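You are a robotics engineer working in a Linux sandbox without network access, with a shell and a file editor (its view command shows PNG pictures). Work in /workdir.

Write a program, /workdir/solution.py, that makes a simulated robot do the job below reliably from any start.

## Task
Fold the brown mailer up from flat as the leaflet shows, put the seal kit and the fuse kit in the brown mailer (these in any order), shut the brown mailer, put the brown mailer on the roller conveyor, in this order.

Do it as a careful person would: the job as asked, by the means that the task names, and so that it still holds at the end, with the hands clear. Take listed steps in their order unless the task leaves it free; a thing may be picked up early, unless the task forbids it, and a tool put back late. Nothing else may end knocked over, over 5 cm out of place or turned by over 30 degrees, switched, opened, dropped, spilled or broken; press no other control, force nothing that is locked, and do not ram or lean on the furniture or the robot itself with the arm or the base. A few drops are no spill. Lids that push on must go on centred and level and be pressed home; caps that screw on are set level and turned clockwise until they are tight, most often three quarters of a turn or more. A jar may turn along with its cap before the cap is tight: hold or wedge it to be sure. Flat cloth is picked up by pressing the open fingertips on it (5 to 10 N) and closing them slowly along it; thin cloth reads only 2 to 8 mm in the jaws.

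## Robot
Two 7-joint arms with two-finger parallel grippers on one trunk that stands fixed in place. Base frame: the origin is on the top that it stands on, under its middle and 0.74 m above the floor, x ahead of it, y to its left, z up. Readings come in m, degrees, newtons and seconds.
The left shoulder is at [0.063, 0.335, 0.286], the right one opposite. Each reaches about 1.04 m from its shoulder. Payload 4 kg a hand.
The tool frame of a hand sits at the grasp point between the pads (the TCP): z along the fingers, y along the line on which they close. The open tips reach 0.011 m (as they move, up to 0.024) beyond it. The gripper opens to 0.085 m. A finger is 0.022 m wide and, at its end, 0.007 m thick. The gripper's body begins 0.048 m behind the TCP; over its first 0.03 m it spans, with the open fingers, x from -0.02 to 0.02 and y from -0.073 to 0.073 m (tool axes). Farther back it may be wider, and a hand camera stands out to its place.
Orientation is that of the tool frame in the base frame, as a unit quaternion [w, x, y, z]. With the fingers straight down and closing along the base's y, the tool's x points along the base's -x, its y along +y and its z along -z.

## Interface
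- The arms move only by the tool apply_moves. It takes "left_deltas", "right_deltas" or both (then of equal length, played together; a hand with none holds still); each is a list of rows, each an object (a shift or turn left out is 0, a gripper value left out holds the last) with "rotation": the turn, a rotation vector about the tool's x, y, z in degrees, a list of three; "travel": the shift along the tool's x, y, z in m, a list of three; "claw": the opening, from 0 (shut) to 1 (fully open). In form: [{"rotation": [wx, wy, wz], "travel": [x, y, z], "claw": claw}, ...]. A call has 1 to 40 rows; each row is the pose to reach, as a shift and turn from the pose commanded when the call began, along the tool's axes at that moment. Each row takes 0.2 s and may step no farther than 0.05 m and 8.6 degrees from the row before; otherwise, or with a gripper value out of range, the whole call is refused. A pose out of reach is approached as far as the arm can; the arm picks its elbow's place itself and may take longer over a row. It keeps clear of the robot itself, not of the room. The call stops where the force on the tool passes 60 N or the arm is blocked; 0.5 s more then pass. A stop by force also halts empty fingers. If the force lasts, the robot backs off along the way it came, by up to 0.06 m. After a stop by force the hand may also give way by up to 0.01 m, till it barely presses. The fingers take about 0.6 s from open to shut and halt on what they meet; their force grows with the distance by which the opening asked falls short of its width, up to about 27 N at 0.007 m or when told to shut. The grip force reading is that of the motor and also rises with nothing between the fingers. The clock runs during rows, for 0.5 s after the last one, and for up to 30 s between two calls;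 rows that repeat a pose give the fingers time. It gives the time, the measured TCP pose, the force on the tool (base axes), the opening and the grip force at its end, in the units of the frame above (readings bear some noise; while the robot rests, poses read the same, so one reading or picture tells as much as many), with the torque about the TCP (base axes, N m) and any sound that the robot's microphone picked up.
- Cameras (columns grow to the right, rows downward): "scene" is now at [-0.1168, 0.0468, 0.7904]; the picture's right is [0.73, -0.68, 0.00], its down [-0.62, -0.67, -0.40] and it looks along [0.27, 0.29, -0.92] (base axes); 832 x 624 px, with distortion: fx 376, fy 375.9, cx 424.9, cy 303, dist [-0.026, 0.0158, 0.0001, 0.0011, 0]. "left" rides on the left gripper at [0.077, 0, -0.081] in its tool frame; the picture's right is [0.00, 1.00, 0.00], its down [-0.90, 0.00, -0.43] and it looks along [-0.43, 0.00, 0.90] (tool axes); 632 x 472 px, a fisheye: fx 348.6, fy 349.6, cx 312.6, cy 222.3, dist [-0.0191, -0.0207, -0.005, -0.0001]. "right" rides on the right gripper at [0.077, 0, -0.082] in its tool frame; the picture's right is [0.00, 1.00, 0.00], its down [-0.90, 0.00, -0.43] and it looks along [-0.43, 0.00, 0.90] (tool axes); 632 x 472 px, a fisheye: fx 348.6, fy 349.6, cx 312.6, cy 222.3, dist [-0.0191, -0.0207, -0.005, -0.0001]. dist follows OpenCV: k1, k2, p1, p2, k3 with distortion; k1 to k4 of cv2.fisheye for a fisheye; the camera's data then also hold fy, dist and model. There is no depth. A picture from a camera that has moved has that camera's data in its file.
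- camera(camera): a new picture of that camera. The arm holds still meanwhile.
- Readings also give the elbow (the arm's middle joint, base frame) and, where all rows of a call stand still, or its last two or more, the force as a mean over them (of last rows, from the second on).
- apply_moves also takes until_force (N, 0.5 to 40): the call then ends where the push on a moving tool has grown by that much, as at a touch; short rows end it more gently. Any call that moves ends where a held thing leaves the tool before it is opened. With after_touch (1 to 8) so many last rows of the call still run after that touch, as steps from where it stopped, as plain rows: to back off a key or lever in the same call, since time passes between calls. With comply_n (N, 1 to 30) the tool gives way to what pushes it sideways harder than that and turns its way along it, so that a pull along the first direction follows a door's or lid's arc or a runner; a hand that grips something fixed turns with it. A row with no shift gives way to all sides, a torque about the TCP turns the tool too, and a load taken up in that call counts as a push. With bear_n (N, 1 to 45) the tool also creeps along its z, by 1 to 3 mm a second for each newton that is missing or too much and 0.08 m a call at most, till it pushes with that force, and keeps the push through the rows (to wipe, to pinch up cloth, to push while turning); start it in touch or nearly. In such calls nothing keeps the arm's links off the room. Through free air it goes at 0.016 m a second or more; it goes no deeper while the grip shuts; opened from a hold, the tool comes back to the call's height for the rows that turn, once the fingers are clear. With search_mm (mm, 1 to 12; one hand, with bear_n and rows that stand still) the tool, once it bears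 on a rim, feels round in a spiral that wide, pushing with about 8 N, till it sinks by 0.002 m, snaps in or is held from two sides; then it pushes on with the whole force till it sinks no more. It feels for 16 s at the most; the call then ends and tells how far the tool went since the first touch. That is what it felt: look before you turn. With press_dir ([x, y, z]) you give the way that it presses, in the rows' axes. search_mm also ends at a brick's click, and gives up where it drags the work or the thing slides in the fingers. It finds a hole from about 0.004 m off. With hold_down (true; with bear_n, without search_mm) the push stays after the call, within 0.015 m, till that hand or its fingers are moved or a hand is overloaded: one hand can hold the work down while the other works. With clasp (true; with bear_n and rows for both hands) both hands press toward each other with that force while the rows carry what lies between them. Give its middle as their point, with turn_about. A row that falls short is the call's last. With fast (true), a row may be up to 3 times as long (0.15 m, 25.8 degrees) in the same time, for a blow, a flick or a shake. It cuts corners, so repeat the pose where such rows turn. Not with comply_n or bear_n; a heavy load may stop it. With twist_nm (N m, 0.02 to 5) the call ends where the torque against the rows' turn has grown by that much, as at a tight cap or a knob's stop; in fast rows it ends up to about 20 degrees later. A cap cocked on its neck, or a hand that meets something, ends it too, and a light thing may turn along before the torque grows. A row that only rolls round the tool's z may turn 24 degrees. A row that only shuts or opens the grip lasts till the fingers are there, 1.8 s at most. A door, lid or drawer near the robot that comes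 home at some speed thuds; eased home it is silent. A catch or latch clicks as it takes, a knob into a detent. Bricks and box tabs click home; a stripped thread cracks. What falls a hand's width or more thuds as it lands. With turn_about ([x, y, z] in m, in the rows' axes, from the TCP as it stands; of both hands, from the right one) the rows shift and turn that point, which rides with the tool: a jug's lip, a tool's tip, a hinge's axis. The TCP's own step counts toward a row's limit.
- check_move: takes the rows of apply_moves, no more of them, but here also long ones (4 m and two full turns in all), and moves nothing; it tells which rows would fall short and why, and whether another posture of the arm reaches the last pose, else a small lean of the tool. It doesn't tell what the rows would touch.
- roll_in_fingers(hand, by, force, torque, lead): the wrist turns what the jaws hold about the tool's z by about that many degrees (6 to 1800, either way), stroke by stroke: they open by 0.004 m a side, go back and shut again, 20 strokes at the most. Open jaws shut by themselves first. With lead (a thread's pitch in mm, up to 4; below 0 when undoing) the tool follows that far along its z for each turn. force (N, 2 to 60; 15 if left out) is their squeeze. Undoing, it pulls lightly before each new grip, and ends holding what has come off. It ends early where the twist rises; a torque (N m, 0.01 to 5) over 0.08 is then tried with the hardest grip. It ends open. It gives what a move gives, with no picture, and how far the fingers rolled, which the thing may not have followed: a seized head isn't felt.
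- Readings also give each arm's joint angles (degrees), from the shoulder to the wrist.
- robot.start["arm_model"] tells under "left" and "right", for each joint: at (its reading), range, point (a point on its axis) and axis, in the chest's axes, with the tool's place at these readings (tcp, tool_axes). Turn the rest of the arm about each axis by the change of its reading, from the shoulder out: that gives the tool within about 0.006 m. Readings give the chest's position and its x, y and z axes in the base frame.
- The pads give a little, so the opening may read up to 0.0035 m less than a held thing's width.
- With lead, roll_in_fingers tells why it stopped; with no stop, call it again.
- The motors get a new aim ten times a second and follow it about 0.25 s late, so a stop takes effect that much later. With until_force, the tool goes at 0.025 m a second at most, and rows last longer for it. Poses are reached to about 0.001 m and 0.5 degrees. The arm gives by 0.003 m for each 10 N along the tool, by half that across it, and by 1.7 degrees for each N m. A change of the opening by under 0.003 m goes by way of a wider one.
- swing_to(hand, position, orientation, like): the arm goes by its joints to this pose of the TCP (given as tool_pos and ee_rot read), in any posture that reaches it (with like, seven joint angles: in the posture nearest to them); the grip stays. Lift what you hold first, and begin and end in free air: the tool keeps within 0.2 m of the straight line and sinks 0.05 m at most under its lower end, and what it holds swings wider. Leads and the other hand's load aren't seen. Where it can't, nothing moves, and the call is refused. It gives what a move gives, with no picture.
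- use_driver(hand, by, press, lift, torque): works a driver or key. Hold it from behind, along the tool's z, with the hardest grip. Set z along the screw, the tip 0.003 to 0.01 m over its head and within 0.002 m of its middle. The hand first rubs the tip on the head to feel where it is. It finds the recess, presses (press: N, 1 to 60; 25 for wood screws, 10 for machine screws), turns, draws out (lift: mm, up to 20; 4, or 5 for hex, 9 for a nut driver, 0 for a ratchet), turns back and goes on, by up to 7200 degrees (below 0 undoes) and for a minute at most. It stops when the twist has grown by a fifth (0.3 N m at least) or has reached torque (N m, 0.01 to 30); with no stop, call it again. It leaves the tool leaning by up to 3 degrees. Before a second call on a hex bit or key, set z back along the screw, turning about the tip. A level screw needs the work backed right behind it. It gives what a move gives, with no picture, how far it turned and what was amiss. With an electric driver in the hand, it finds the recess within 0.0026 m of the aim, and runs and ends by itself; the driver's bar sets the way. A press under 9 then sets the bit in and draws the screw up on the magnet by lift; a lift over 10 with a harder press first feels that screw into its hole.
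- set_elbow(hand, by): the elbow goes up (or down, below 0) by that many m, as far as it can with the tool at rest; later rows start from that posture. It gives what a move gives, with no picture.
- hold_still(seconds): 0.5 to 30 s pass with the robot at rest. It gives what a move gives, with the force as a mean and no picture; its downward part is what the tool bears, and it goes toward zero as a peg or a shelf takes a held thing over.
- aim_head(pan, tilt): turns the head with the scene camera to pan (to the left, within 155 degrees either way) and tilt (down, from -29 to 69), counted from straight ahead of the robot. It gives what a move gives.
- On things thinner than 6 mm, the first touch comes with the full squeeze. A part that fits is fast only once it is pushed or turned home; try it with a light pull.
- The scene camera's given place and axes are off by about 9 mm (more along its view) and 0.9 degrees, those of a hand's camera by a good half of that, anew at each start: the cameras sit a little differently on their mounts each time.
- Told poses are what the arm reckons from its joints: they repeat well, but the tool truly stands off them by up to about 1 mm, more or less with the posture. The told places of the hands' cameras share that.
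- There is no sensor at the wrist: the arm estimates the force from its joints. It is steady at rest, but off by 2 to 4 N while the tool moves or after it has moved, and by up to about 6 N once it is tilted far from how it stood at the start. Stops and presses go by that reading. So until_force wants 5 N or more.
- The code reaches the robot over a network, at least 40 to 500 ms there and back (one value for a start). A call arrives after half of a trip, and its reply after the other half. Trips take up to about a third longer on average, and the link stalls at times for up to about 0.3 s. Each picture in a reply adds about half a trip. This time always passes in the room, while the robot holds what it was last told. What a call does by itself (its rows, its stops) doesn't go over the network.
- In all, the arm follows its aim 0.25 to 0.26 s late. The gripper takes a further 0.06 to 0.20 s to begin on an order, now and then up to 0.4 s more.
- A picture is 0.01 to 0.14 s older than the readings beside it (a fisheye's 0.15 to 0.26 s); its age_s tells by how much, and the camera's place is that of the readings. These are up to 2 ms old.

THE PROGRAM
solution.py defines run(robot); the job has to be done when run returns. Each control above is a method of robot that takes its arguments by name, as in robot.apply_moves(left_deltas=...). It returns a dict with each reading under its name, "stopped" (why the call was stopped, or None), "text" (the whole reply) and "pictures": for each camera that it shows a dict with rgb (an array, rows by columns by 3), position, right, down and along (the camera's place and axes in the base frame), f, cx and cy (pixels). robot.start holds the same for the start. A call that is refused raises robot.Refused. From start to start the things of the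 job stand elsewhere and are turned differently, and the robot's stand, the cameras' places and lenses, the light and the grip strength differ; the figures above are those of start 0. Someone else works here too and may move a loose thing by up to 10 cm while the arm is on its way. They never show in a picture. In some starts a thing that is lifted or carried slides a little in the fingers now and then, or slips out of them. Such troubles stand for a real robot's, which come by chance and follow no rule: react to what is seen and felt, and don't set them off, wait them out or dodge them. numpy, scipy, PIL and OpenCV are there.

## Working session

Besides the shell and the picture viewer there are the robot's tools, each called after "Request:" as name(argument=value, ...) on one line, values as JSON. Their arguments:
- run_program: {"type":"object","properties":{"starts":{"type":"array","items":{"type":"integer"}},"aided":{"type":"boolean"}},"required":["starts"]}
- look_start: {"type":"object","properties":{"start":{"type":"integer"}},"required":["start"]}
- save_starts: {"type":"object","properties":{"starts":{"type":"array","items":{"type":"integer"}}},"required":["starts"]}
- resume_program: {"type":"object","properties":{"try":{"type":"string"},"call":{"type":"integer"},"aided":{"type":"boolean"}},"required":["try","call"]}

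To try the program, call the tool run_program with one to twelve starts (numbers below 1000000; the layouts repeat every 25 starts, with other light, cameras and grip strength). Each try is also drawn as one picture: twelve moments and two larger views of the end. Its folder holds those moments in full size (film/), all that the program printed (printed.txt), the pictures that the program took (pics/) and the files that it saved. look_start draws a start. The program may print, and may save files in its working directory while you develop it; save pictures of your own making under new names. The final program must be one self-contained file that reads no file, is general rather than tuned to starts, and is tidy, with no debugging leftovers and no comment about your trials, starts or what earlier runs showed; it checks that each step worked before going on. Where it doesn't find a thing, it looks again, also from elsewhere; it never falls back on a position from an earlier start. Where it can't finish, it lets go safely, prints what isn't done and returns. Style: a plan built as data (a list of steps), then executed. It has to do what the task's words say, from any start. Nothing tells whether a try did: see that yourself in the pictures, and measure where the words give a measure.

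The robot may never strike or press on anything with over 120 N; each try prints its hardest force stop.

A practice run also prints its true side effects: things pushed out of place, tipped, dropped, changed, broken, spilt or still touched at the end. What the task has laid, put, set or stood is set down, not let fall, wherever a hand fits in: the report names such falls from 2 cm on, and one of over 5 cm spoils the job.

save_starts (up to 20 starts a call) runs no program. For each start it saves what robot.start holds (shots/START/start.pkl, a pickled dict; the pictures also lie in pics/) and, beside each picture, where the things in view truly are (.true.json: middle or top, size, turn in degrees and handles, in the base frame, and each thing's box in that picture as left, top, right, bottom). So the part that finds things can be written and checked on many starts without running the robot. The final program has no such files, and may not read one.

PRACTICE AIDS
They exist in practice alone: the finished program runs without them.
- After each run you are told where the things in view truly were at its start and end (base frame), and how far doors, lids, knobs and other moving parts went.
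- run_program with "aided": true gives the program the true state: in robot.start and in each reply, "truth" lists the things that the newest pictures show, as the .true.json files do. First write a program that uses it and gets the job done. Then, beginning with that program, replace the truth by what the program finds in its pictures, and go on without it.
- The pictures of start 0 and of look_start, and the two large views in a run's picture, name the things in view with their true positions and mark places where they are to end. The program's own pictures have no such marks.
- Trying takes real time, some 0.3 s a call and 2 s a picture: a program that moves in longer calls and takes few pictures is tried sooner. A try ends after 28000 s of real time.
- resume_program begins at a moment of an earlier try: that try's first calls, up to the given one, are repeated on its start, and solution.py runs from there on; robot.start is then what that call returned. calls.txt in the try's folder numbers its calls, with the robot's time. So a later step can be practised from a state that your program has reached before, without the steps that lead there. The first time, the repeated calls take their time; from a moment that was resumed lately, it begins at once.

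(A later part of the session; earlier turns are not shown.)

Request:
run_program(starts=[0,2,12,20,23,7], aided=true)

```text
start 0: the program ran to its end; ended at 351 s after 159 calls; force stops 0; side effects: none; picture: runs/039_start0/film.png
truly, at the start (base frame, m): brown mailer middle [0.171, 0.153, 0.002], turned 78.0 degrees; seal kit middle [0.188, -0.173, 0.009], turned 84.0 degrees; brown mailer inside top [0.167, 0.154, 0.003], turned 78.0 degrees; fuse kit middle [0.03, -0.098, 0.009], turned 157.0 degrees; roller conveyor top [0.035, 0.575, 0.05], turned 90.0 degrees; brown mailer left front ear middle [0.228, 0.03, 0.002], turned to -0.0 degrees (shut 90.0, open 0.0); brown mailer front wall middle [0.252, 0.135, 0.002], turned to 0.0 degrees (shut 90.0, open 0.0); first dispatch roller middle [0.237, 0.575, 0.038], turned to 0.0 degrees (shut 0.0, open 360.0); second dispatch roller middle [0.206, 0.575, 0.038], turned to 0.0 degrees (shut 0.0, open 360.0); brown mailer left outer wall middle [0.145, 0.038, 0.002], turned to -0.0 degrees (shut 90.0, open 0.0); brown mailer right front ear middle [0.274, 0.242, 0.002], turned to -0.0 degrees (shut 90.0, open 0.0); brown mailer left wall top middle [0.138, 0.006, 0.002], turned to 0.0 degrees (shut 90.0, open 0.0); third dispatch roller middle [0.175, 0.575, 0.038], turned to 0.0 degrees (shut 0.0, open 360.0); brown mailer right inner wall middle [0.21, 0.332, 0.002], turned to 0.0 degrees (shut 90.0, open 0.0); brown mailer left inner wall middle [0.131, -0.026, 0.002], turned to 0.0 degrees (shut 90.0, open 0.0); brown mailer right wall top middle [0.203, 0.301, 0.002], turned to 0.0 degrees (shut 90.0, open 0.0)
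truly, at the end (base frame, m): brown mailer middle [0.223, 0.14, 0.002], turned 77.0 degrees; seal kit middle [0.176, -0.347, 0.009], turned 0.0 degrees; brown mailer inside top [0.22, 0.141, 0.003], turned 77.0 degrees; fuse kit middle [0.164, -0.263, 0.009], turned 180.0 degrees; roller conveyor top [0.035, 0.575, 0.05], turned 90.0 degrees; first dispatch roller middle [0.237, 0.575, 0.038], turned to 0.0 degrees (shut 0.0, open 360.0); second dispatch roller middle [0.206, 0.575, 0.038], turned to 0.0 degrees (shut 0.0, open 360.0); third dispatch roller middle [0.175, 0.575, 0.038], turned to 0.0 degrees (shut 0.0, open 360.0); brown mailer right inner wall middle [0.265, 0.319, 0.002], turned to -0.0 degrees (shut 90.0, open 0.0); fourth dispatch roller middle [0.144, 0.575, 0.038], turned to 0.0 degrees (shut 0.0, open 360.0); brown mailer right front ear middle [0.31, 0.229, 0.03], turned to -26.3 degrees (shut 90.0, open 0.0); brown mailer right wall top middle [0.258, 0.287, 0.002], turned to -0.0 degrees (shut 90.0, open 0.0); fifth dispatch roller middle [0.113, 0.575, 0.038], turned to 0.0 degrees (shut 0.0, open 360.0); brown mailer right outer wall middle [0.25, 0.255, 0.002], turned to 0.0 degrees (shut 90.0, open 0.0); sixth dispatch roller middle [0.082, 0.575, 0.038], turned to 0.0 degrees (shut 0.0, open 360.0); brown mailer right back ear middle [0.168, 0.265, 0.002], turned to 0.0 degrees (shut 90.0, open 0.0)
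truly, parts that move: brown mailer left front ear turns from 90 (shut) to 0 (open) degrees: -0 at the start, -49.2 to -0 on the way, -26.3 at the end; brown mailer front wall turns from 90 (shut) to 0 (open) degrees: 0 at the start, 0 to 152.1 on the way, 90.8 at the end; first dispatch roller turns from 0 (shut) to 360 (open) degrees: 0 at the start, 0 to 0 on the way, 0 at the end; second dispatch roller turns from 0 (shut) to 360 (open) degrees: 0 at the start, 0 to 0 on the way, 0 at the end; brown mailer left outer wall turns from 90 (shut) to 0 (open) degrees: -0 at the start, -0 to -0 on the way, 0 at the end; brown mailer right front ear turns from 90 (shut) to 0 (open) degrees: -0 at the start, -49.2 to -0 on the way, -26.3 at the end; brown mailer left wall top turns from 90 (shut) to 0 (open) degrees: 0 at the start, 0 to 0 on the way, -0 at the end; third dispatch roller turns from 0 (shut) to 360 (open) degrees: 0 at the start, 0 to 0 on the way, 0 at the end
The mailer is folded, packed, shut and on the conveyor.

start 2: the program ran to its end; ended at 112 s after 50 calls; force stops 0; side effects: none; picture: runs/039_start2/film.png
truly, at the start (base frame, m): brown mailer middle [0.007, -0.169, 0.002], turned -101.0 degrees; seal kit middle [0.086, 0.112, 0.009], turned -26.0 degrees; brown mailer inside top [0.011, -0.169, 0.003], turned -101.0 degrees; fuse kit middle [0.235, 0.134, 0.009], turned -106.0 degrees; roller conveyor top [0.165, -0.575, 0.05], turned -90.0 degrees; leaflet middle [0.442, -0.133, 0.133], turned -93.0 degrees; fourteenth dispatch roller middle [0.366, -0.575, 0.038], turned to 0.0 degrees (shut 0.0, open 360.0); thirteenth dispatch roller middle [0.335, -0.575, 0.038], turned to 0.0 degrees (shut 0.0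, open 360.0); twelfth dispatch roller middle [0.304, -0.575, 0.038], turned to 0.0 degrees (shut 0.0, open 360.0); eleventh dispatch roller middle [0.273, -0.575, 0.038], turned to 0.0 degrees (shut 0.0, open 360.0); tenth dispatch roller middle [0.242, -0.575, 0.038], turned to 0.0 degrees (shut 0.0, open 360.0); ninth dispatch roller middle [0.211, -0.575, 0.038], turned to 0.0 degrees (shut 0.0, open 360.0); eighth dispatch roller middle [0.18, -0.575, 0.038], turned to 0.0 degrees (shut 0.0, open 360.0); seventh dispatch roller middle [0.149, -0.575, 0.038], turned to 0.0 degrees (shut 0.0, open 360.0); sixth dispatch roller middle [0.118, -0.575, 0.038], turned to 0.0 degrees (shut 0.0, open 360.0); brown mailer tuck flap middle [0.246, -0.216, 0.002], turned to -0.0 degrees (shut 90.0, open 0.0)
truly, at the end (base frame, m): brown mailer middle [0.007, -0.169, 0.002], turned -101.0 degrees; seal kit middle [0.086, 0.112, 0.009], turned -26.0 degrees; brown mailer inside top [0.011, -0.169, 0.003], turned -101.0 degrees; fuse kit middle [0.235, 0.134, 0.009], turned -106.0 degrees; roller conveyor top [0.165, -0.575, 0.05], turned -90.0 degrees; fourteenth dispatch roller middle [0.366, -0.575, 0.038], turned to 0.0 degrees (shut 0.0, open 360.0); thirteenth dispatch roller middle [0.335, -0.575, 0.038], turned to 0.0 degrees (shut 0.0, open 360.0); twelfth dispatch roller middle [0.304, -0.575, 0.038], turned to 0.0 degrees (shut 0.0, open 360.0); eleventh dispatch roller middle [0.273, -0.575, 0.038], turned to 0.0 degrees (shut 0.0, open 360.0); tenth dispatch roller middle [0.242, -0.575, 0.038], turned to 0.0 degrees (shut 0.0, open 360.0); ninth dispatch roller middle [0.211, -0.575, 0.038], turned to 0.0 degrees (shut 0.0, open 360.0); eighth dispatch roller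 middle [0.18, -0.575, 0.038], turned to 0.0 degrees (shut 0.0, open 360.0); seventh dispatch roller middle [0.149, -0.575, 0.038], turned to 0.0 degrees (shut 0.0, open 360.0); sixth dispatch roller middle [0.118, -0.575, 0.038], turned to 0.0 degrees (shut 0.0, open 360.0); fifth dispatch roller middle [0.087, -0.575, 0.038], turned to 0.0 degrees (shut 0.0, open 360.0); leaflet middle [0.442, -0.133, 0.133], turned -93.0 degrees
truly, parts that move: fourteenth dispatch roller turns from 0 (shut) to 360 (open) degrees: 0 at the start, 0 to 0 on the way, 0 at the end; thirteenth dispatch roller turns from 0 (shut) to 360 (open) degrees: 0 at the start, 0 to 0 on the way, 0 at the end; twelfth dispatch roller turns from 0 (shut) to 360 (open) degrees: 0 at the start, 0 to 0 on the way, 0 at the end; eleventh dispatch roller turns from 0 (shut) to 360 (open) degrees: 0 at the start, 0 to 0 on the way, 0 at the end; tenth dispatch roller turns from 0 (shut) to 360 (open) degrees: 0 at the start, 0 to 0 on the way, 0 at the end; ninth dispatch roller turns from 0 (shut) to 360 (open) degrees: 0 at the start, 0 to 0 on the way, 0 at the end; eighth dispatch roller turns from 0 (shut) to 360 (open) degrees: 0 at the start, 0 to 0 on the way, 0 at the end; seventh dispatch roller turns from 0 (shut) to 360 (open) degrees: 0 at the start, 0 to 0 on the way, 0 at the end
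The mailer is folded, packed, shut and on the conveyor.

start 12: the program ran to its end; ended at 365 s after 155 calls; force stops 0; side effects: none; picture: runs/039_start12/film.png
truly, at the start (base frame, m): brown mailer middle [0.085, 0.165, 0.002], turned 122.0 degrees; seal kit middle [0.143, -0.224, 0.009], turned 117.0 degrees; brown mailer inside top [0.082, 0.163, 0.003], turned 122.0 degrees; fuse kit middle [0.191, -0.096, 0.009], turned 31.0 degrees; roller conveyor top [0.035, 0.575, 0.05], turned 90.0 degrees; first dispatch roller middle [0.237, 0.575, 0.038], turned to 0.0 degrees (shut 0.0, open 360.0); second dispatch roller middle [0.206, 0.575, 0.038], turned to 0.0 degrees (shut 0.0, open 360.0); third dispatch roller middle [0.175, 0.575, 0.038], turned to 0.0 degrees (shut 0.0, open 360.0); brown mailer left front ear middle [0.212, 0.116, 0.002], turned to -0.0 degrees (shut 90.0, open 0.0); brown mailer left inner wall middle [0.182, 0.009, 0.002], turned to 0.0 degrees (shut 90.0, open 0.0); brown mailer left wall top middle [0.165, 0.036, 0.002], turned to 0.0 degrees (shut 90.0, open 0.0); fourth dispatch roller middle [0.144, 0.575, 0.038], turned to 0.0 degrees (shut 0.0, open 360.0); brown mailer left outer wall middle [0.147, 0.064, 0.002], turned to -0.0 degrees (shut 90.0, open 0.0); fifth dispatch roller middle [0.113, 0.575, 0.038], turned to 0.0 degrees (shut 0.0, open 360.0); brown mailer front wall middle [0.156, 0.209, 0.002], turned to 0.0 degrees (shut 90.0, open 0.0); sixth dispatch roller middle [0.082, 0.575, 0.038], turned to 0.0 degrees (shut 0.0, open 360.0)
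truly, at the end (base frame, m): brown mailer middle [0.221, 0.141, 0.002], turned 117.0 degrees; seal kit middle [0.177, -0.346, 0.009], turned 180.0 degrees; brown mailer inside top [0.217, 0.139, 0.003], turned 117.0 degrees; fuse kit middle [0.167, -0.262, 0.009], turned 0.0 degrees; roller conveyor top [0.035, 0.575, 0.05], turned 90.0 degrees; first dispatch roller middle [0.237, 0.575, 0.038], turned to 0.0 degrees (shut 0.0, open 360.0); second dispatch roller middle [0.206, 0.575, 0.038], turned to 0.0 degrees (shut 0.0, open 360.0); third dispatch roller middle [0.175, 0.575, 0.038], turned to 0.0 degrees (shut 0.0, open 360.0); fourth dispatch roller middle [0.144, 0.575, 0.038], turned to 0.0 degrees (shut 0.0, open 360.0); brown mailer right front ear middle [0.232, 0.264, 0.03], turned to -31.0 degrees (shut 90.0, open 0.0); fifth dispatch roller middle [0.113, 0.575, 0.038], turned to 0.0 degrees (shut 0.0, open 360.0); sixth dispatch roller middle [0.082, 0.575, 0.038], turned to 0.0 degrees (shut 0.0, open 360.0); brown mailer right inner wall middle [0.138, 0.305, 0.002], turned to -0.0 degrees (shut 90.0, open 0.0); brown mailer right wall top middle [0.153, 0.276, 0.002], turned to 0.0 degrees (shut 90.0, open 0.0); brown mailer front wall middle [0.268, 0.165, 0.031], turned to 92.2 degrees (shut 90.0, open 0.0); seventh dispatch roller middle [0.051, 0.575, 0.038], turned to 0.0 degrees (shut 0.0, open 360.0)
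truly, parts that move: first dispatch roller turns from 0 (shut) to 360 (open) degrees: 0 at the start, 0 to 0 on the way, 0 at the end; second dispatch roller turns from 0 (shut) to 360 (open) degrees: 0 at the start, 0 to 0 on the way, 0 at the end; third dispatch roller turns from 0 (shut) to 360 (open) degrees: 0 at the start, 0 to 0 on the way, 0 at the end; brown mailer left front ear turns from 90 (shut) to 0 (open) degrees: -0 at the start, -56.5 to -0 on the way, -31 at the end; brown mailer left inner wall turns from 90 (shut) to 0 (open) degrees: 0 at the start, 0 to 0 on the way, 0 at the end; brown mailer left wall top turns from 90 (shut) to 0 (open) degrees: 0 at the start, 0 to 0 on the way, 0 at the end; fourth dispatch roller turns from 0 (shut) to 360 (open) degrees: 0 at the start, 0 to 0 on the way, 0 at the end; brown mailer left outer wall turns from 90 (shut) to 0 (open) degrees: -0 at the start, -0 to 0.2 on the way, 0 at the end
The mailer is folded, packed, shut and on the conveyor.

start 20: the program ran to its end; ended at 372 s after 168 calls; force stops 0; side effects: none; picture: runs/039_start20/film.png
truly, at the start (base frame, m): brown mailer middle [0.114, 0.156, 0.002], turned 112.0 degrees; seal kit middle [0.174, -0.165, 0.009], turned -53.0 degrees; brown mailer inside top [0.11, 0.154, 0.003], turned 112.0 degrees; fuse kit middle [0.012, -0.108, 0.009], turned -163.0 degrees; roller conveyor top [-0.015, 0.575, 0.05], turned 90.0 degrees; brown mailer left front ear middle [0.231, 0.086, 0.002], turned to -0.0 degrees (shut 90.0, open 0.0); first dispatch roller middle [0.187, 0.575, 0.038], turned to 0.0 degrees (shut 0.0, open 360.0); brown mailer left inner wall middle [0.183, -0.014, 0.002], turned to 0.0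 degrees (shut 90.0, open 0.0); brown mailer left wall top middle [0.171, 0.016, 0.002], turned to 0.0 degrees (shut 90.0, open 0.0); second dispatch roller middle [0.156, 0.575, 0.038], turned to 0.0 degrees (shut 0.0, open 360.0); brown mailer left outer wall middle [0.159, 0.047, 0.002], turned to -0.0 degrees (shut 90.0, open 0.0); brown mailer front wall middle [0.191, 0.187, 0.002], turned to 0.0 degrees (shut 90.0, open 0.0); third dispatch roller middle [0.125, 0.575, 0.038], turned to 0.0 degrees (shut 0.0, open 360.0); fourth dispatch roller middle [0.094, 0.575, 0.038], turned to 0.0 degrees (shut 0.0, open 360.0); brown mailer left back ear middle [0.079, 0.024, 0.002], turned to 0.0 degrees (shut 90.0, open 0.0)
truly, at the end (base frame, m): brown mailer middle [0.214, 0.142, 0.002], turned 108.0 degrees; seal kit middle [0.175, -0.349, 0.009], turned 0.0 degrees; brown mailer inside top [0.211, 0.14, 0.003], turned 108.0 degrees; fuse kit middle [0.166, -0.263, 0.009], turned -180.0 degrees; roller conveyor top [-0.015, 0.575, 0.05], turned 90.0 degrees; first dispatch roller middle [0.187, 0.575, 0.038], turned to 0.0 degrees (shut 0.0, open 360.0); second dispatch roller middle [0.156, 0.575, 0.038], turned to 0.0 degrees (shut 0.0, open 360.0); brown mailer right front ear middle [0.243, 0.262, 0.03], turned to -29.1 degrees (shut 90.0, open 0.0); third dispatch roller middle [0.125, 0.575, 0.038], turned to 0.0 degrees (shut 0.0, open 360.0); fourth dispatch roller middle [0.094, 0.575, 0.038], turned to 0.0 degrees (shut 0.0, open 360.0); brown mailer right inner wall middle [0.157, 0.316, 0.002], turned to 0.0 degrees (shut 90.0, open 0.0); brown mailer right wall top middle [0.167, 0.285, 0.002], turned to 0.0 degrees (shut 90.0, open 0.0); fifth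 dispatch roller middle [0.063, 0.575, 0.038], turned to 0.0 degrees (shut 0.0, open 360.0); brown mailer right outer wall middle [0.178, 0.254, 0.002], turned to 0.0 degrees (shut 90.0, open 0.0)
truly, parts that move: brown mailer left front ear turns from 90 (shut) to 0 (open) degrees: -0 at the start, -53.6 to 0.3 on the way, -29.1 at the end; first dispatch roller turns from 0 (shut) to 360 (open) degrees: 0 at the start, 0 to 0 on the way, 0 at the end; brown mailer left inner wall turns from 90 (shut) to 0 (open) degrees: 0 at the start, 0 to 0 on the way, -0 at the end; brown mailer left wall top turns from 90 (shut) to 0 (open) degrees: 0 at the start, 0 to 0 on the way, -0 at the end; second dispatch roller turns from 0 (shut) to 360 (open) degrees: 0 at the start, 0 to 0 on the way, 0 at the end; brown mailer left outer wall turns from 90 (shut) to 0 (open) degrees: -0 at the start, -0 to -0 on the way, 0 at the end; brown mailer front wall turns from 90 (shut) to 0 (open) degrees: 0 at the start, 0 to 153.4 on the way, 91.6 at the end; third dispatch roller turns from 0 (shut) to 360 (open) degrees: 0 at the start, 0 to 0 on the way, 0 at the end
The mailer is folded, packed, shut and on the conveyor.

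start 23: the program ran to its end; ended at 351 s after 168 calls; force stops 0; side effects: none; picture: runs/039_start23/film.png
truly, at the start (base frame, m): brown mailer middle [0.174, 0.169, 0.002], turned 107.0 degrees; seal kit middle [0.184, -0.19, 0.009], turned -121.0 degrees; brown mailer inside top [0.17, 0.167, 0.003], turned 107.0 degrees; fuse kit middle [0.026, -0.101, 0.009], turned 22.0 degrees; roller conveyor top [0.035, 0.575, 0.05], turned 90.0 degrees; brown mailer left front ear middle [0.284, 0.088, 0.002], turned to -0.0 degrees (shut 90.0, open 0.0); brown mailer left inner wall middle [0.227, -0.007, 0.002], turned to 0.0 degrees (shut 90.0, open 0.0); brown mailer left wall top middle [0.217, 0.024, 0.002], turned to 0.0 degrees (shut 90.0, open 0.0); brown mailer left outer wall middle [0.208, 0.056, 0.002], turned to -0.0 degrees (shut 90.0, open 0.0); brown mailer front wall middle [0.254, 0.192, 0.002], turned to 0.0 degrees (shut 90.0, open 0.0); brown mailer left back ear middle [0.127, 0.041, 0.002], turned to 0.0 degrees (shut 90.0, open 0.0); first dispatch roller middle [0.237, 0.575, 0.038], turned to 0.0 degrees (shut 0.0, open 360.0); brown mailer right front ear middle [0.222, 0.296, 0.002], turned to -0.0 degrees (shut 90.0, open 0.0); brown mailer back wall middle [0.094, 0.145, 0.002], turned to -0.0 degrees (shut 90.0, open 0.0); second dispatch roller middle [0.206, 0.575, 0.038], turned to 0.0 degrees (shut 0.0, open 360.0); third dispatch roller middle [0.175, 0.575, 0.038], turned to 0.0 degrees (shut 0.0, open 360.0)
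truly, at the end (base frame, m): brown mailer middle [0.216, 0.141, 0.002], turned 104.0 degrees; seal kit middle [0.176, -0.346, 0.009], turned -180.0 degrees; brown mailer inside top [0.212, 0.14, 0.003], turned 104.0 degrees; fuse kit middle [0.165, -0.262, 0.009], turned 0.0 degrees; roller conveyor top [0.035, 0.575, 0.05], turned 90.0 degrees; first dispatch roller middle [0.237, 0.575, 0.038], turned to 0.0 degrees (shut 0.0, open 360.0); second dispatch roller middle [0.206, 0.575, 0.038], turned to 0.0 degrees (shut 0.0, open 360.0); third dispatch roller middle [0.175, 0.575, 0.038], turned to 0.0 degrees (shut 0.0, open 360.0); fourth dispatch roller middle [0.144, 0.575, 0.038], turned to 0.0 degrees (shut 0.0, open 360.0); brown mailer right front ear middle [0.253, 0.26, 0.03], turned to -30.6 degrees (shut 90.0, open 0.0); fifth dispatch roller middle [0.113, 0.575, 0.038], turned to 0.0 degrees (shut 0.0, open 360.0); brown mailer right inner wall middle [0.17, 0.319, 0.002], turned to -0.0 degrees (shut 90.0, open 0.0); sixth dispatch roller middle [0.082, 0.575, 0.038], turned to 0.0 degrees (shut 0.0, open 360.0); brown mailer right wall top middle [0.178, 0.288, 0.002], turned to -0.0 degrees (shut 90.0, open 0.0); brown mailer right outer wall middle [0.187, 0.256, 0.002], turned to 0.0 degrees (shut 90.0, open 0.0); seventh dispatch roller middle [0.051, 0.575, 0.038], turned to 0.0 degrees (shut 0.0, open 360.0)
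truly, parts that move: brown mailer left front ear turns from 90 (shut) to 0 (open) degrees: -0 at the start, -56.1 to -0 on the way, -30.6 at the end; brown mailer left inner wall turns from 90 (shut) to 0 (open) degrees: 0 at the start, 0 to 0 on the way, 0 at the end; brown mailer left wall top turns from 90 (shut) to 0 (open) degrees: 0 at the start, 0 to 0 on the way, 0 at the end; brown mailer left outer wall turns from 90 (shut) to 0 (open) degrees: -0 at the start, -0 to 0.1 on the way, 0 at the end; brown mailer front wall turns from 90 (shut) to 0 (open) degrees: 0 at the start, 0 to 154.1 on the way, 92.1 at the end; brown mailer left back ear turns from 90 (shut) to 0 (open) degrees: 0 at the start, 0 to 0.1 on the way, 0.1 at the end; first dispatch roller turns from 0 (shut) to 360 (open) degrees: 0 at the start, 0 to 0 on the way, 0 at the end; brown mailer right front ear turns from 90 (shut) to 0 (open) degrees: -0 at the start, -56.1 to -0 on the way, -30.6 at the end
The mailer is folded, packed, shut and on the conveyor.

start 7: the program ran to its end; ended at 322 s after 154 calls; force stops 0; side effects: none; picture: runs/039_start7/film.png
truly, at the start (base frame, m): brown mailer middle [0.227, 0.272, 0.002], turned 55.0 degrees; seal kit middle [0.286, -0.132, 0.009], turned -98.0 degrees; brown mailer inside top [0.224, 0.274, 0.003], turned 55.0 degrees; fuse kit middle [0.061, -0.151, 0.009], turned -14.0 degrees; roller conveyor top [0.085, 0.625, 0.05], turned 90.0 degrees; brown mailer right inner wall middle [0.333, 0.421, 0.002], turned to 0.0 degrees (shut 90.0, open 0.0); first dispatch roller middle [0.287, 0.625, 0.038], turned to 0.0 degrees (shut 0.0, open 360.0); brown mailer left front ear middle [0.232, 0.136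, 0.002], turned to -0.0 degrees (shut 90.0, open 0.0); brown mailer right wall top middle [0.314, 0.395, 0.002], turned to 0.0 degrees (shut 90.0, open 0.0); second dispatch roller middle [0.256, 0.625, 0.038], turned to 0.0 degrees (shut 0.0, open 360.0); brown mailer front wall middle [0.295, 0.224, 0.002], turned to 0.0 degrees (shut 90.0, open 0.0); brown mailer right front ear middle [0.357, 0.313, 0.002], turned to -0.0 degrees (shut 90.0, open 0.0); brown mailer right outer wall middle [0.296, 0.368, 0.002], turned to -0.0 degrees (shut 90.0, open 0.0); third dispatch roller middle [0.225, 0.625, 0.038], turned to 0.0 degrees (shut 0.0, open 360.0); brown mailer left outer wall middle [0.159, 0.175, 0.002], turned to -0.0 degrees (shut 90.0, open 0.0); brown mailer left wall top middle [0.14, 0.148, 0.002], turned to 0.0 degrees (shut 90.0, open 0.0)
truly, at the end (base frame, m): brown mailer middle [0.214, 0.139, 0.002], turned 49.0 degrees; seal kit middle [0.167, -0.263, 0.009], turned -179.0 degrees; brown mailer inside top [0.211, 0.142, 0.003], turned 49.0 degrees; fuse kit middle [0.175, -0.348, 0.009], turned 0.0 degrees; roller conveyor top [0.085, 0.625, 0.05], turned 90.0 degrees; first dispatch roller middle [0.287, 0.625, 0.038], turned to 0.0 degrees (shut 0.0, open 360.0); second dispatch roller middle [0.256, 0.625, 0.038], turned to 0.0 degrees (shut 0.0, open 360.0); third dispatch roller middle [0.225, 0.625, 0.038], turned to 0.0 degrees (shut 0.0, open 360.0); fourth dispatch roller middle [0.194, 0.625, 0.038], turned to 0.0 degrees (shut 0.0, open 360.0); brown mailer right inner wall middle [0.334, 0.277, 0.002], turned to 0.0 degrees (shut 90.0, open 0.0); fifth dispatch roller middle [0.163, 0.625, 0.038], turned to 0.0 degrees (shut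 0.0, open 360.0); brown mailer right wall top middle [0.313, 0.253, 0.002], turned to 0.0 degrees (shut 90.0, open 0.0); sixth dispatch roller middle [0.132, 0.625, 0.038], turned to 0.0 degrees (shut 0.0, open 360.0); brown mailer right back ear middle [0.223, 0.275, 0.002], turned to 0.0 degrees (shut 90.0, open 0.0); brown mailer right outer wall middle [0.292, 0.228, 0.002], turned to 0.0 degrees (shut 90.0, open 0.0); brown mailer right lid wing middle [0.153, 0.322, 0.002], turned to 0.2 degrees (shut 90.0, open 0.0)
truly, parts that move: brown mailer right inner wall turns from 90 (shut) to 0 (open) degrees: 0 at the start, 0 to 0 on the way, 0 at the end; first dispatch roller turns from 0 (shut) to 360 (open) degrees: 0 at the start, 0 to 0 on the way, 0 at the end; brown mailer left front ear turns from 90 (shut) to 0 (open) degrees: -0 at the start, -50.6 to -0 on the way, -27 at the end; brown mailer right wall top turns from 90 (shut) to 0 (open) degrees: 0 at the start, 0 to 0 on the way, 0 at the end; second dispatch roller turns from 0 (shut) to 360 (open) degrees: 0 at the start, 0 to 0 on the way, 0 at the end; brown mailer front wall turns from 90 (shut) to 0 (open) degrees: 0 at the start, 0 to 152.5 on the way, 91 at the end; brown mailer right front ear turns from 90 (shut) to 0 (open) degrees: -0 at the start, -50.6 to -0 on the way, -27 at the end; brown mailer right outer wall turns from 90 (shut) to 0 (open) degrees: -0 at the start, -0 to -0 on the way, 0 at the end
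The mailer is folded, packed, shut and on the conveyor.
```

```bash
cd /workdir; cut -c1-210 runs/039_start0/log.txt; for s in 2 12 20 23 7; do echo; echo START $s; grep -v '   #' runs/039_start$s/log.txt | grep -v '  kit ' | cut -c1-200; done
```

```text
     2    #1 aim_he survey:1378 |  at(0.171 0.153 77.8)
    21   find (0.167 0.171 77.1) e(-4.5 18.5 -0.9)  cpu0.4
    85   find (0.166 0.171 77.0) e(-4.6 18.3 -1.0)  cpu0.2
    85   find (0.171 0.154 77.5) e(-0.2 0.9 -0.5)  cpu0.2
    85   mounts scene [  4.9   1.6 -12.5] [ 0.74  0.91 -0.78] left [-6.1 -3.9 -0.9] [-0.48 -0.11  0.13] right [ 0.6 -3.   9.3] [ 0.25 -0.46  0.26] cpu1
    85   kit scene fuse kit (0.031 -0.096 157.1) e(1.0 1.7 0.1)
    85   kit scene seal kit (0.190 -0.172 83.5) e(1.9 1.3 -0.5)
    85   leaflet_ahead False
   102   conveyor (0.032 0.574 0.0) [0.035, 0.575, 0.05]
   102 == #50 put the seal kit aside  
   121   kit left seal kit (0.189 -0.173 84.1) e(0.8 -0.1 0.1)
   140   kit left seal kit (0.176 -0.347 0.4) e(-0.5 -0.1 0.4)
   153 == #73 put the fuse kit aside  
   171   kit left fuse kit (0.029 -0.097 156.6) e(-1.3 1.3 -0.4)
   188   kit left fuse kit (0.172 -0.097 157.2) e(-0.9 0.5 0.2)
   205   kit left fuse kit (0.172 -0.098 157.0) e(-0.7 -0.2 0.0)
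   222   kit left fuse kit (0.164 -0.263 -0.2) e(-0.1 -0.1 -0.2)
   237 == #110 raise the front wall ('left',) 
   237   find (0.171 0.154 77.5) e(-0.2 0.9 -0.5)  cpu0.2
   253    #116 apply_ drag_once:1103<drag:1114<bring:1155 |  at(0.224 0.139 77.0)
   262   find (0.224 0.140 76.8) e(0.2 0.7 -0.2)  cpu0.2
   273   confirm (209, 1) (171, 0) e(0.2 0.7 -0.2)
   285   confirm (222, 1) (56, 10) e(0.2 0.7 -0.2)
   306    #143 apply_ get_under:825<_under:1527<raise_front_wa |  front=8
   306   edge felt 1.9 mm
   310    #144 apply_ raise_front_wall:844 |  front=71
   314    #145 apply_ raise_front_wall:846 |  front=148 fe+=-28 fe-=-28
   329    #146 hold_s wait:280<raise_front_wall:847 |  front=152 fe+=-49 fe-=-49
   331   stop stopped in row 4 (left hand): the held thing left the tool; the commanded pose is now the measured one raise_front_wall:848
   331    #147 apply_ raise_front_wall:848 |  front=132 fe+=-26 fe-=-26
   333    #148 apply_ raise_front_wall:848 |  front=91
   350   find (0.224 0.141 76.8) e(0.6 1.1 -0.2) front=92/91 fe+=-27/-26 fe-=-28/-26 cpu0.3
   350 END

START 2
    23   find (-0.001 -0.165 259.1) e(-7.7 4.1 0.1)  cpu0.5
    94   find (-0.001 -0.165 259.1) e(-7.7 4.0 0.1)  cpu0.2
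    94   find (0.007 -0.168 258.7) e(0.1 0.9 -0.3)  cpu0.2
    94   mounts scene [ 6.1  5.7 19.1] [ 0.34  0.27 -0.14] left [ 0.3 -1.9  1.7] [ 0.27  0.33 -0.24] right [-0.3  0.4  7.6] [0.   0.05 0.5 ] cpu1
    94   leaflet_ahead True
   112   conveyor (0.170 -0.574 0.0) [0.165, -0.575, 0.05]
   112 END

START 12
    22   find (0.089 0.166 122.5) e(3.8 0.8 0.5)  cpu0.5
    92   find (0.089 0.166 122.5) e(3.8 0.8 0.5)  cpu0.2
    92   find (0.085 0.164 122.7) e(-0.3 -1.1 0.7)  cpu0.2
    92   mounts scene [-2.7  5.2 -1.8] [ 0.15  0.25 -0.32] left [-2.3  4.2 -5.5] [-0.53  0.19 -0.83] right [ 0.  -5.2  4.2] [-0.85  0.3  -0.78] cpu2
    92   leaflet_ahead False
   112   conveyor (0.032 0.574 0.0) [0.035, 0.575, 0.05]
   112 == #50 put the seal kit aside  
   161 == #73 put the fuse kit aside  
   213 == #96 raise the front wall ('left',) 
   213   find (0.085 0.164 122.7) e(-0.3 -1.1 0.7)  cpu0.2
   241   find (0.185 0.150 118.9) e(-0.6 0.6 0.9)  cpu0.1
   267   find (0.220 0.142 117.6) e(-0.9 1.6 0.6)  cpu0.1
   280   confirm (203, 1) (163, 1) e(-0.9 1.6 0.8)
   293   confirm (203, 1) (67, 10) e(-0.9 1.6 0.9)
   316   edge felt 0.7 mm
   342   stop stopped in row 4 (left hand): the held thing left the tool; the commanded pose is now the measured one raise_front_wall:848
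   364   find (0.220 0.142 117.5) e(-0.6 1.3 0.5) front=94/92 fe+=-31/-31 fe-=-31/-31 cpu0.3
   364 END

START 20
    21   find (0.125 0.152 111.2) e(10.9 -4.0 -0.8)  cpu0.5
    85   find (0.125 0.152 111.2) e(10.9 -4.0 -0.8)  cpu0.2
    85   find (0.115 0.156 112.3) e(0.5 -0.2 0.3)  cpu0.2
    85   mounts scene [-5.2  4.5  5.4] [-0.28 -0.22 -1.1 ] left [ 8.9  2.5 -0.9] [-0.38 -0.29  0.21] right [ 3.3 -5.5  4.1] [-0.52 -0.29 -0.28] cpu1
    85   leaflet_ahead False
   103   conveyor (-0.020 0.574 0.0) [-0.015, 0.575, 0.05]
   103 == #50 put the seal kit aside  
   149 == #73 put the fuse kit aside  
   233 == #110 raise the front wall ('left',) 
   233   find (0.115 0.156 112.3) e(0.5 -0.2 0.3)  cpu0.2
   259   find (0.229 0.140 107.7) e(-0.4 0.4 -0.3)  cpu0.2
   282   find (0.215 0.141 108.2) e(-0.2 -0.1 0.2)  cpu0.1
   294   confirm (201, 1) (173, 0) e(-0.2 -0.1 0.0)
   306   confirm (205, 1) (59, 21) e(-0.2 -0.1 0.0)
   327   edge felt 1.4 mm
   371   find (0.214 0.142 108.2) e(0.4 -0.1 0.2) front=93/92 fe+=-30/-29 fe-=-29/-29 cpu0.3
   371 END

START 23
    20   find (0.172 0.180 106.0) e(-2.5 11.1 -1.0)  cpu0.5
    82   find (0.172 0.180 106.0) e(-2.4 11.1 -1.0)  cpu0.2
    82   find (0.174 0.169 106.4) e(0.0 0.4 -0.6)  cpu0.2
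    82   mounts scene [-0.5 -1.6 11.4] [ 0.03  0.66 -0.17] left [ 3.4 -0.3  5.8] [-0.14  0.54  0.43] right [ 1.8  3.3 -0.9] [-0.3  -0.41 -0.23] cpu2
    82   leaflet_ahead False
    95   conveyor (0.026 0.574 0.0) [0.035, 0.575, 0.05]
    95 == #50 put the seal kit aside  
   142 == #73 put the fuse kit aside  
   221 == #110 raise the front wall ('left',) 
   221   find (0.174 0.169 106.4) e(0.0 0.4 -0.6)  cpu0.2
   245   find (0.230 0.135 103.6) e(-0.3 0.3 -0.4)  cpu0.2
   267   find (0.216 0.141 104.2) e(-0.3 1.0 0.2)  cpu0.1
   278   confirm (190, 0) (171, 0) e(-0.3 1.0 -0.3)
   289   confirm (202, 0) (63, 11) e(-0.3 1.0 -0.3)
   309   edge felt 1.2 mm
   351   find (0.216 0.142 104.1) e(-0.4 1.2 0.1) front=93/92 fe+=-31/-31 fe-=-31/-31 cpu0.3
   351 END

START 7
    20   find (0.240 0.266 54.5) e(13.3 -6.3 -0.5)  cpu0.5
    79   find (0.240 0.266 54.5) e(13.3 -6.3 -0.5)  cpu0.2
    79   find (0.227 0.272 54.5) e(0.4 -0.5 -0.5)  cpu0.2
    79   mounts scene [-1.9  3.2  1. ] [-0.63 -0.34  0.07] left [ 1.8  2.1 -9.4] [-0.06  0.16  0.21] right [ 1.1 -2.6  3.6] [ 0.01 -0.23  0.03] cpu1
    79   leaflet_ahead False
    93   conveyor (0.078 0.622 0.0) [0.085, 0.625, 0.05]
    93 == #50 put the fuse kit aside  
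   138 == #73 put the seal kit aside  
   187 == #96 raise the front wall ('left',) 
   187   find (0.227 0.272 54.5) e(0.4 -0.4 -0.5)  cpu0.1
   214   find (0.220 0.164 49.7) e(-0.6 1.0 -0.3)  cpu0.1
   237   find (0.215 0.137 48.8) e(-0.2 0.6 -0.2)  cpu0.1
   247   confirm (177, 0) (178, 0) e(-0.2 0.6 -0.2)
   258   confirm (160, 0) (68, 1) e(-0.2 0.6 -0.3)
   279   edge felt 1.6 mm
   321   find (0.214 0.140 48.9) e(0.0 0.5 -0.1) front=92/91 fe+=-28/-27 fe-=-28/-27 cpu0.3
   321 END
```

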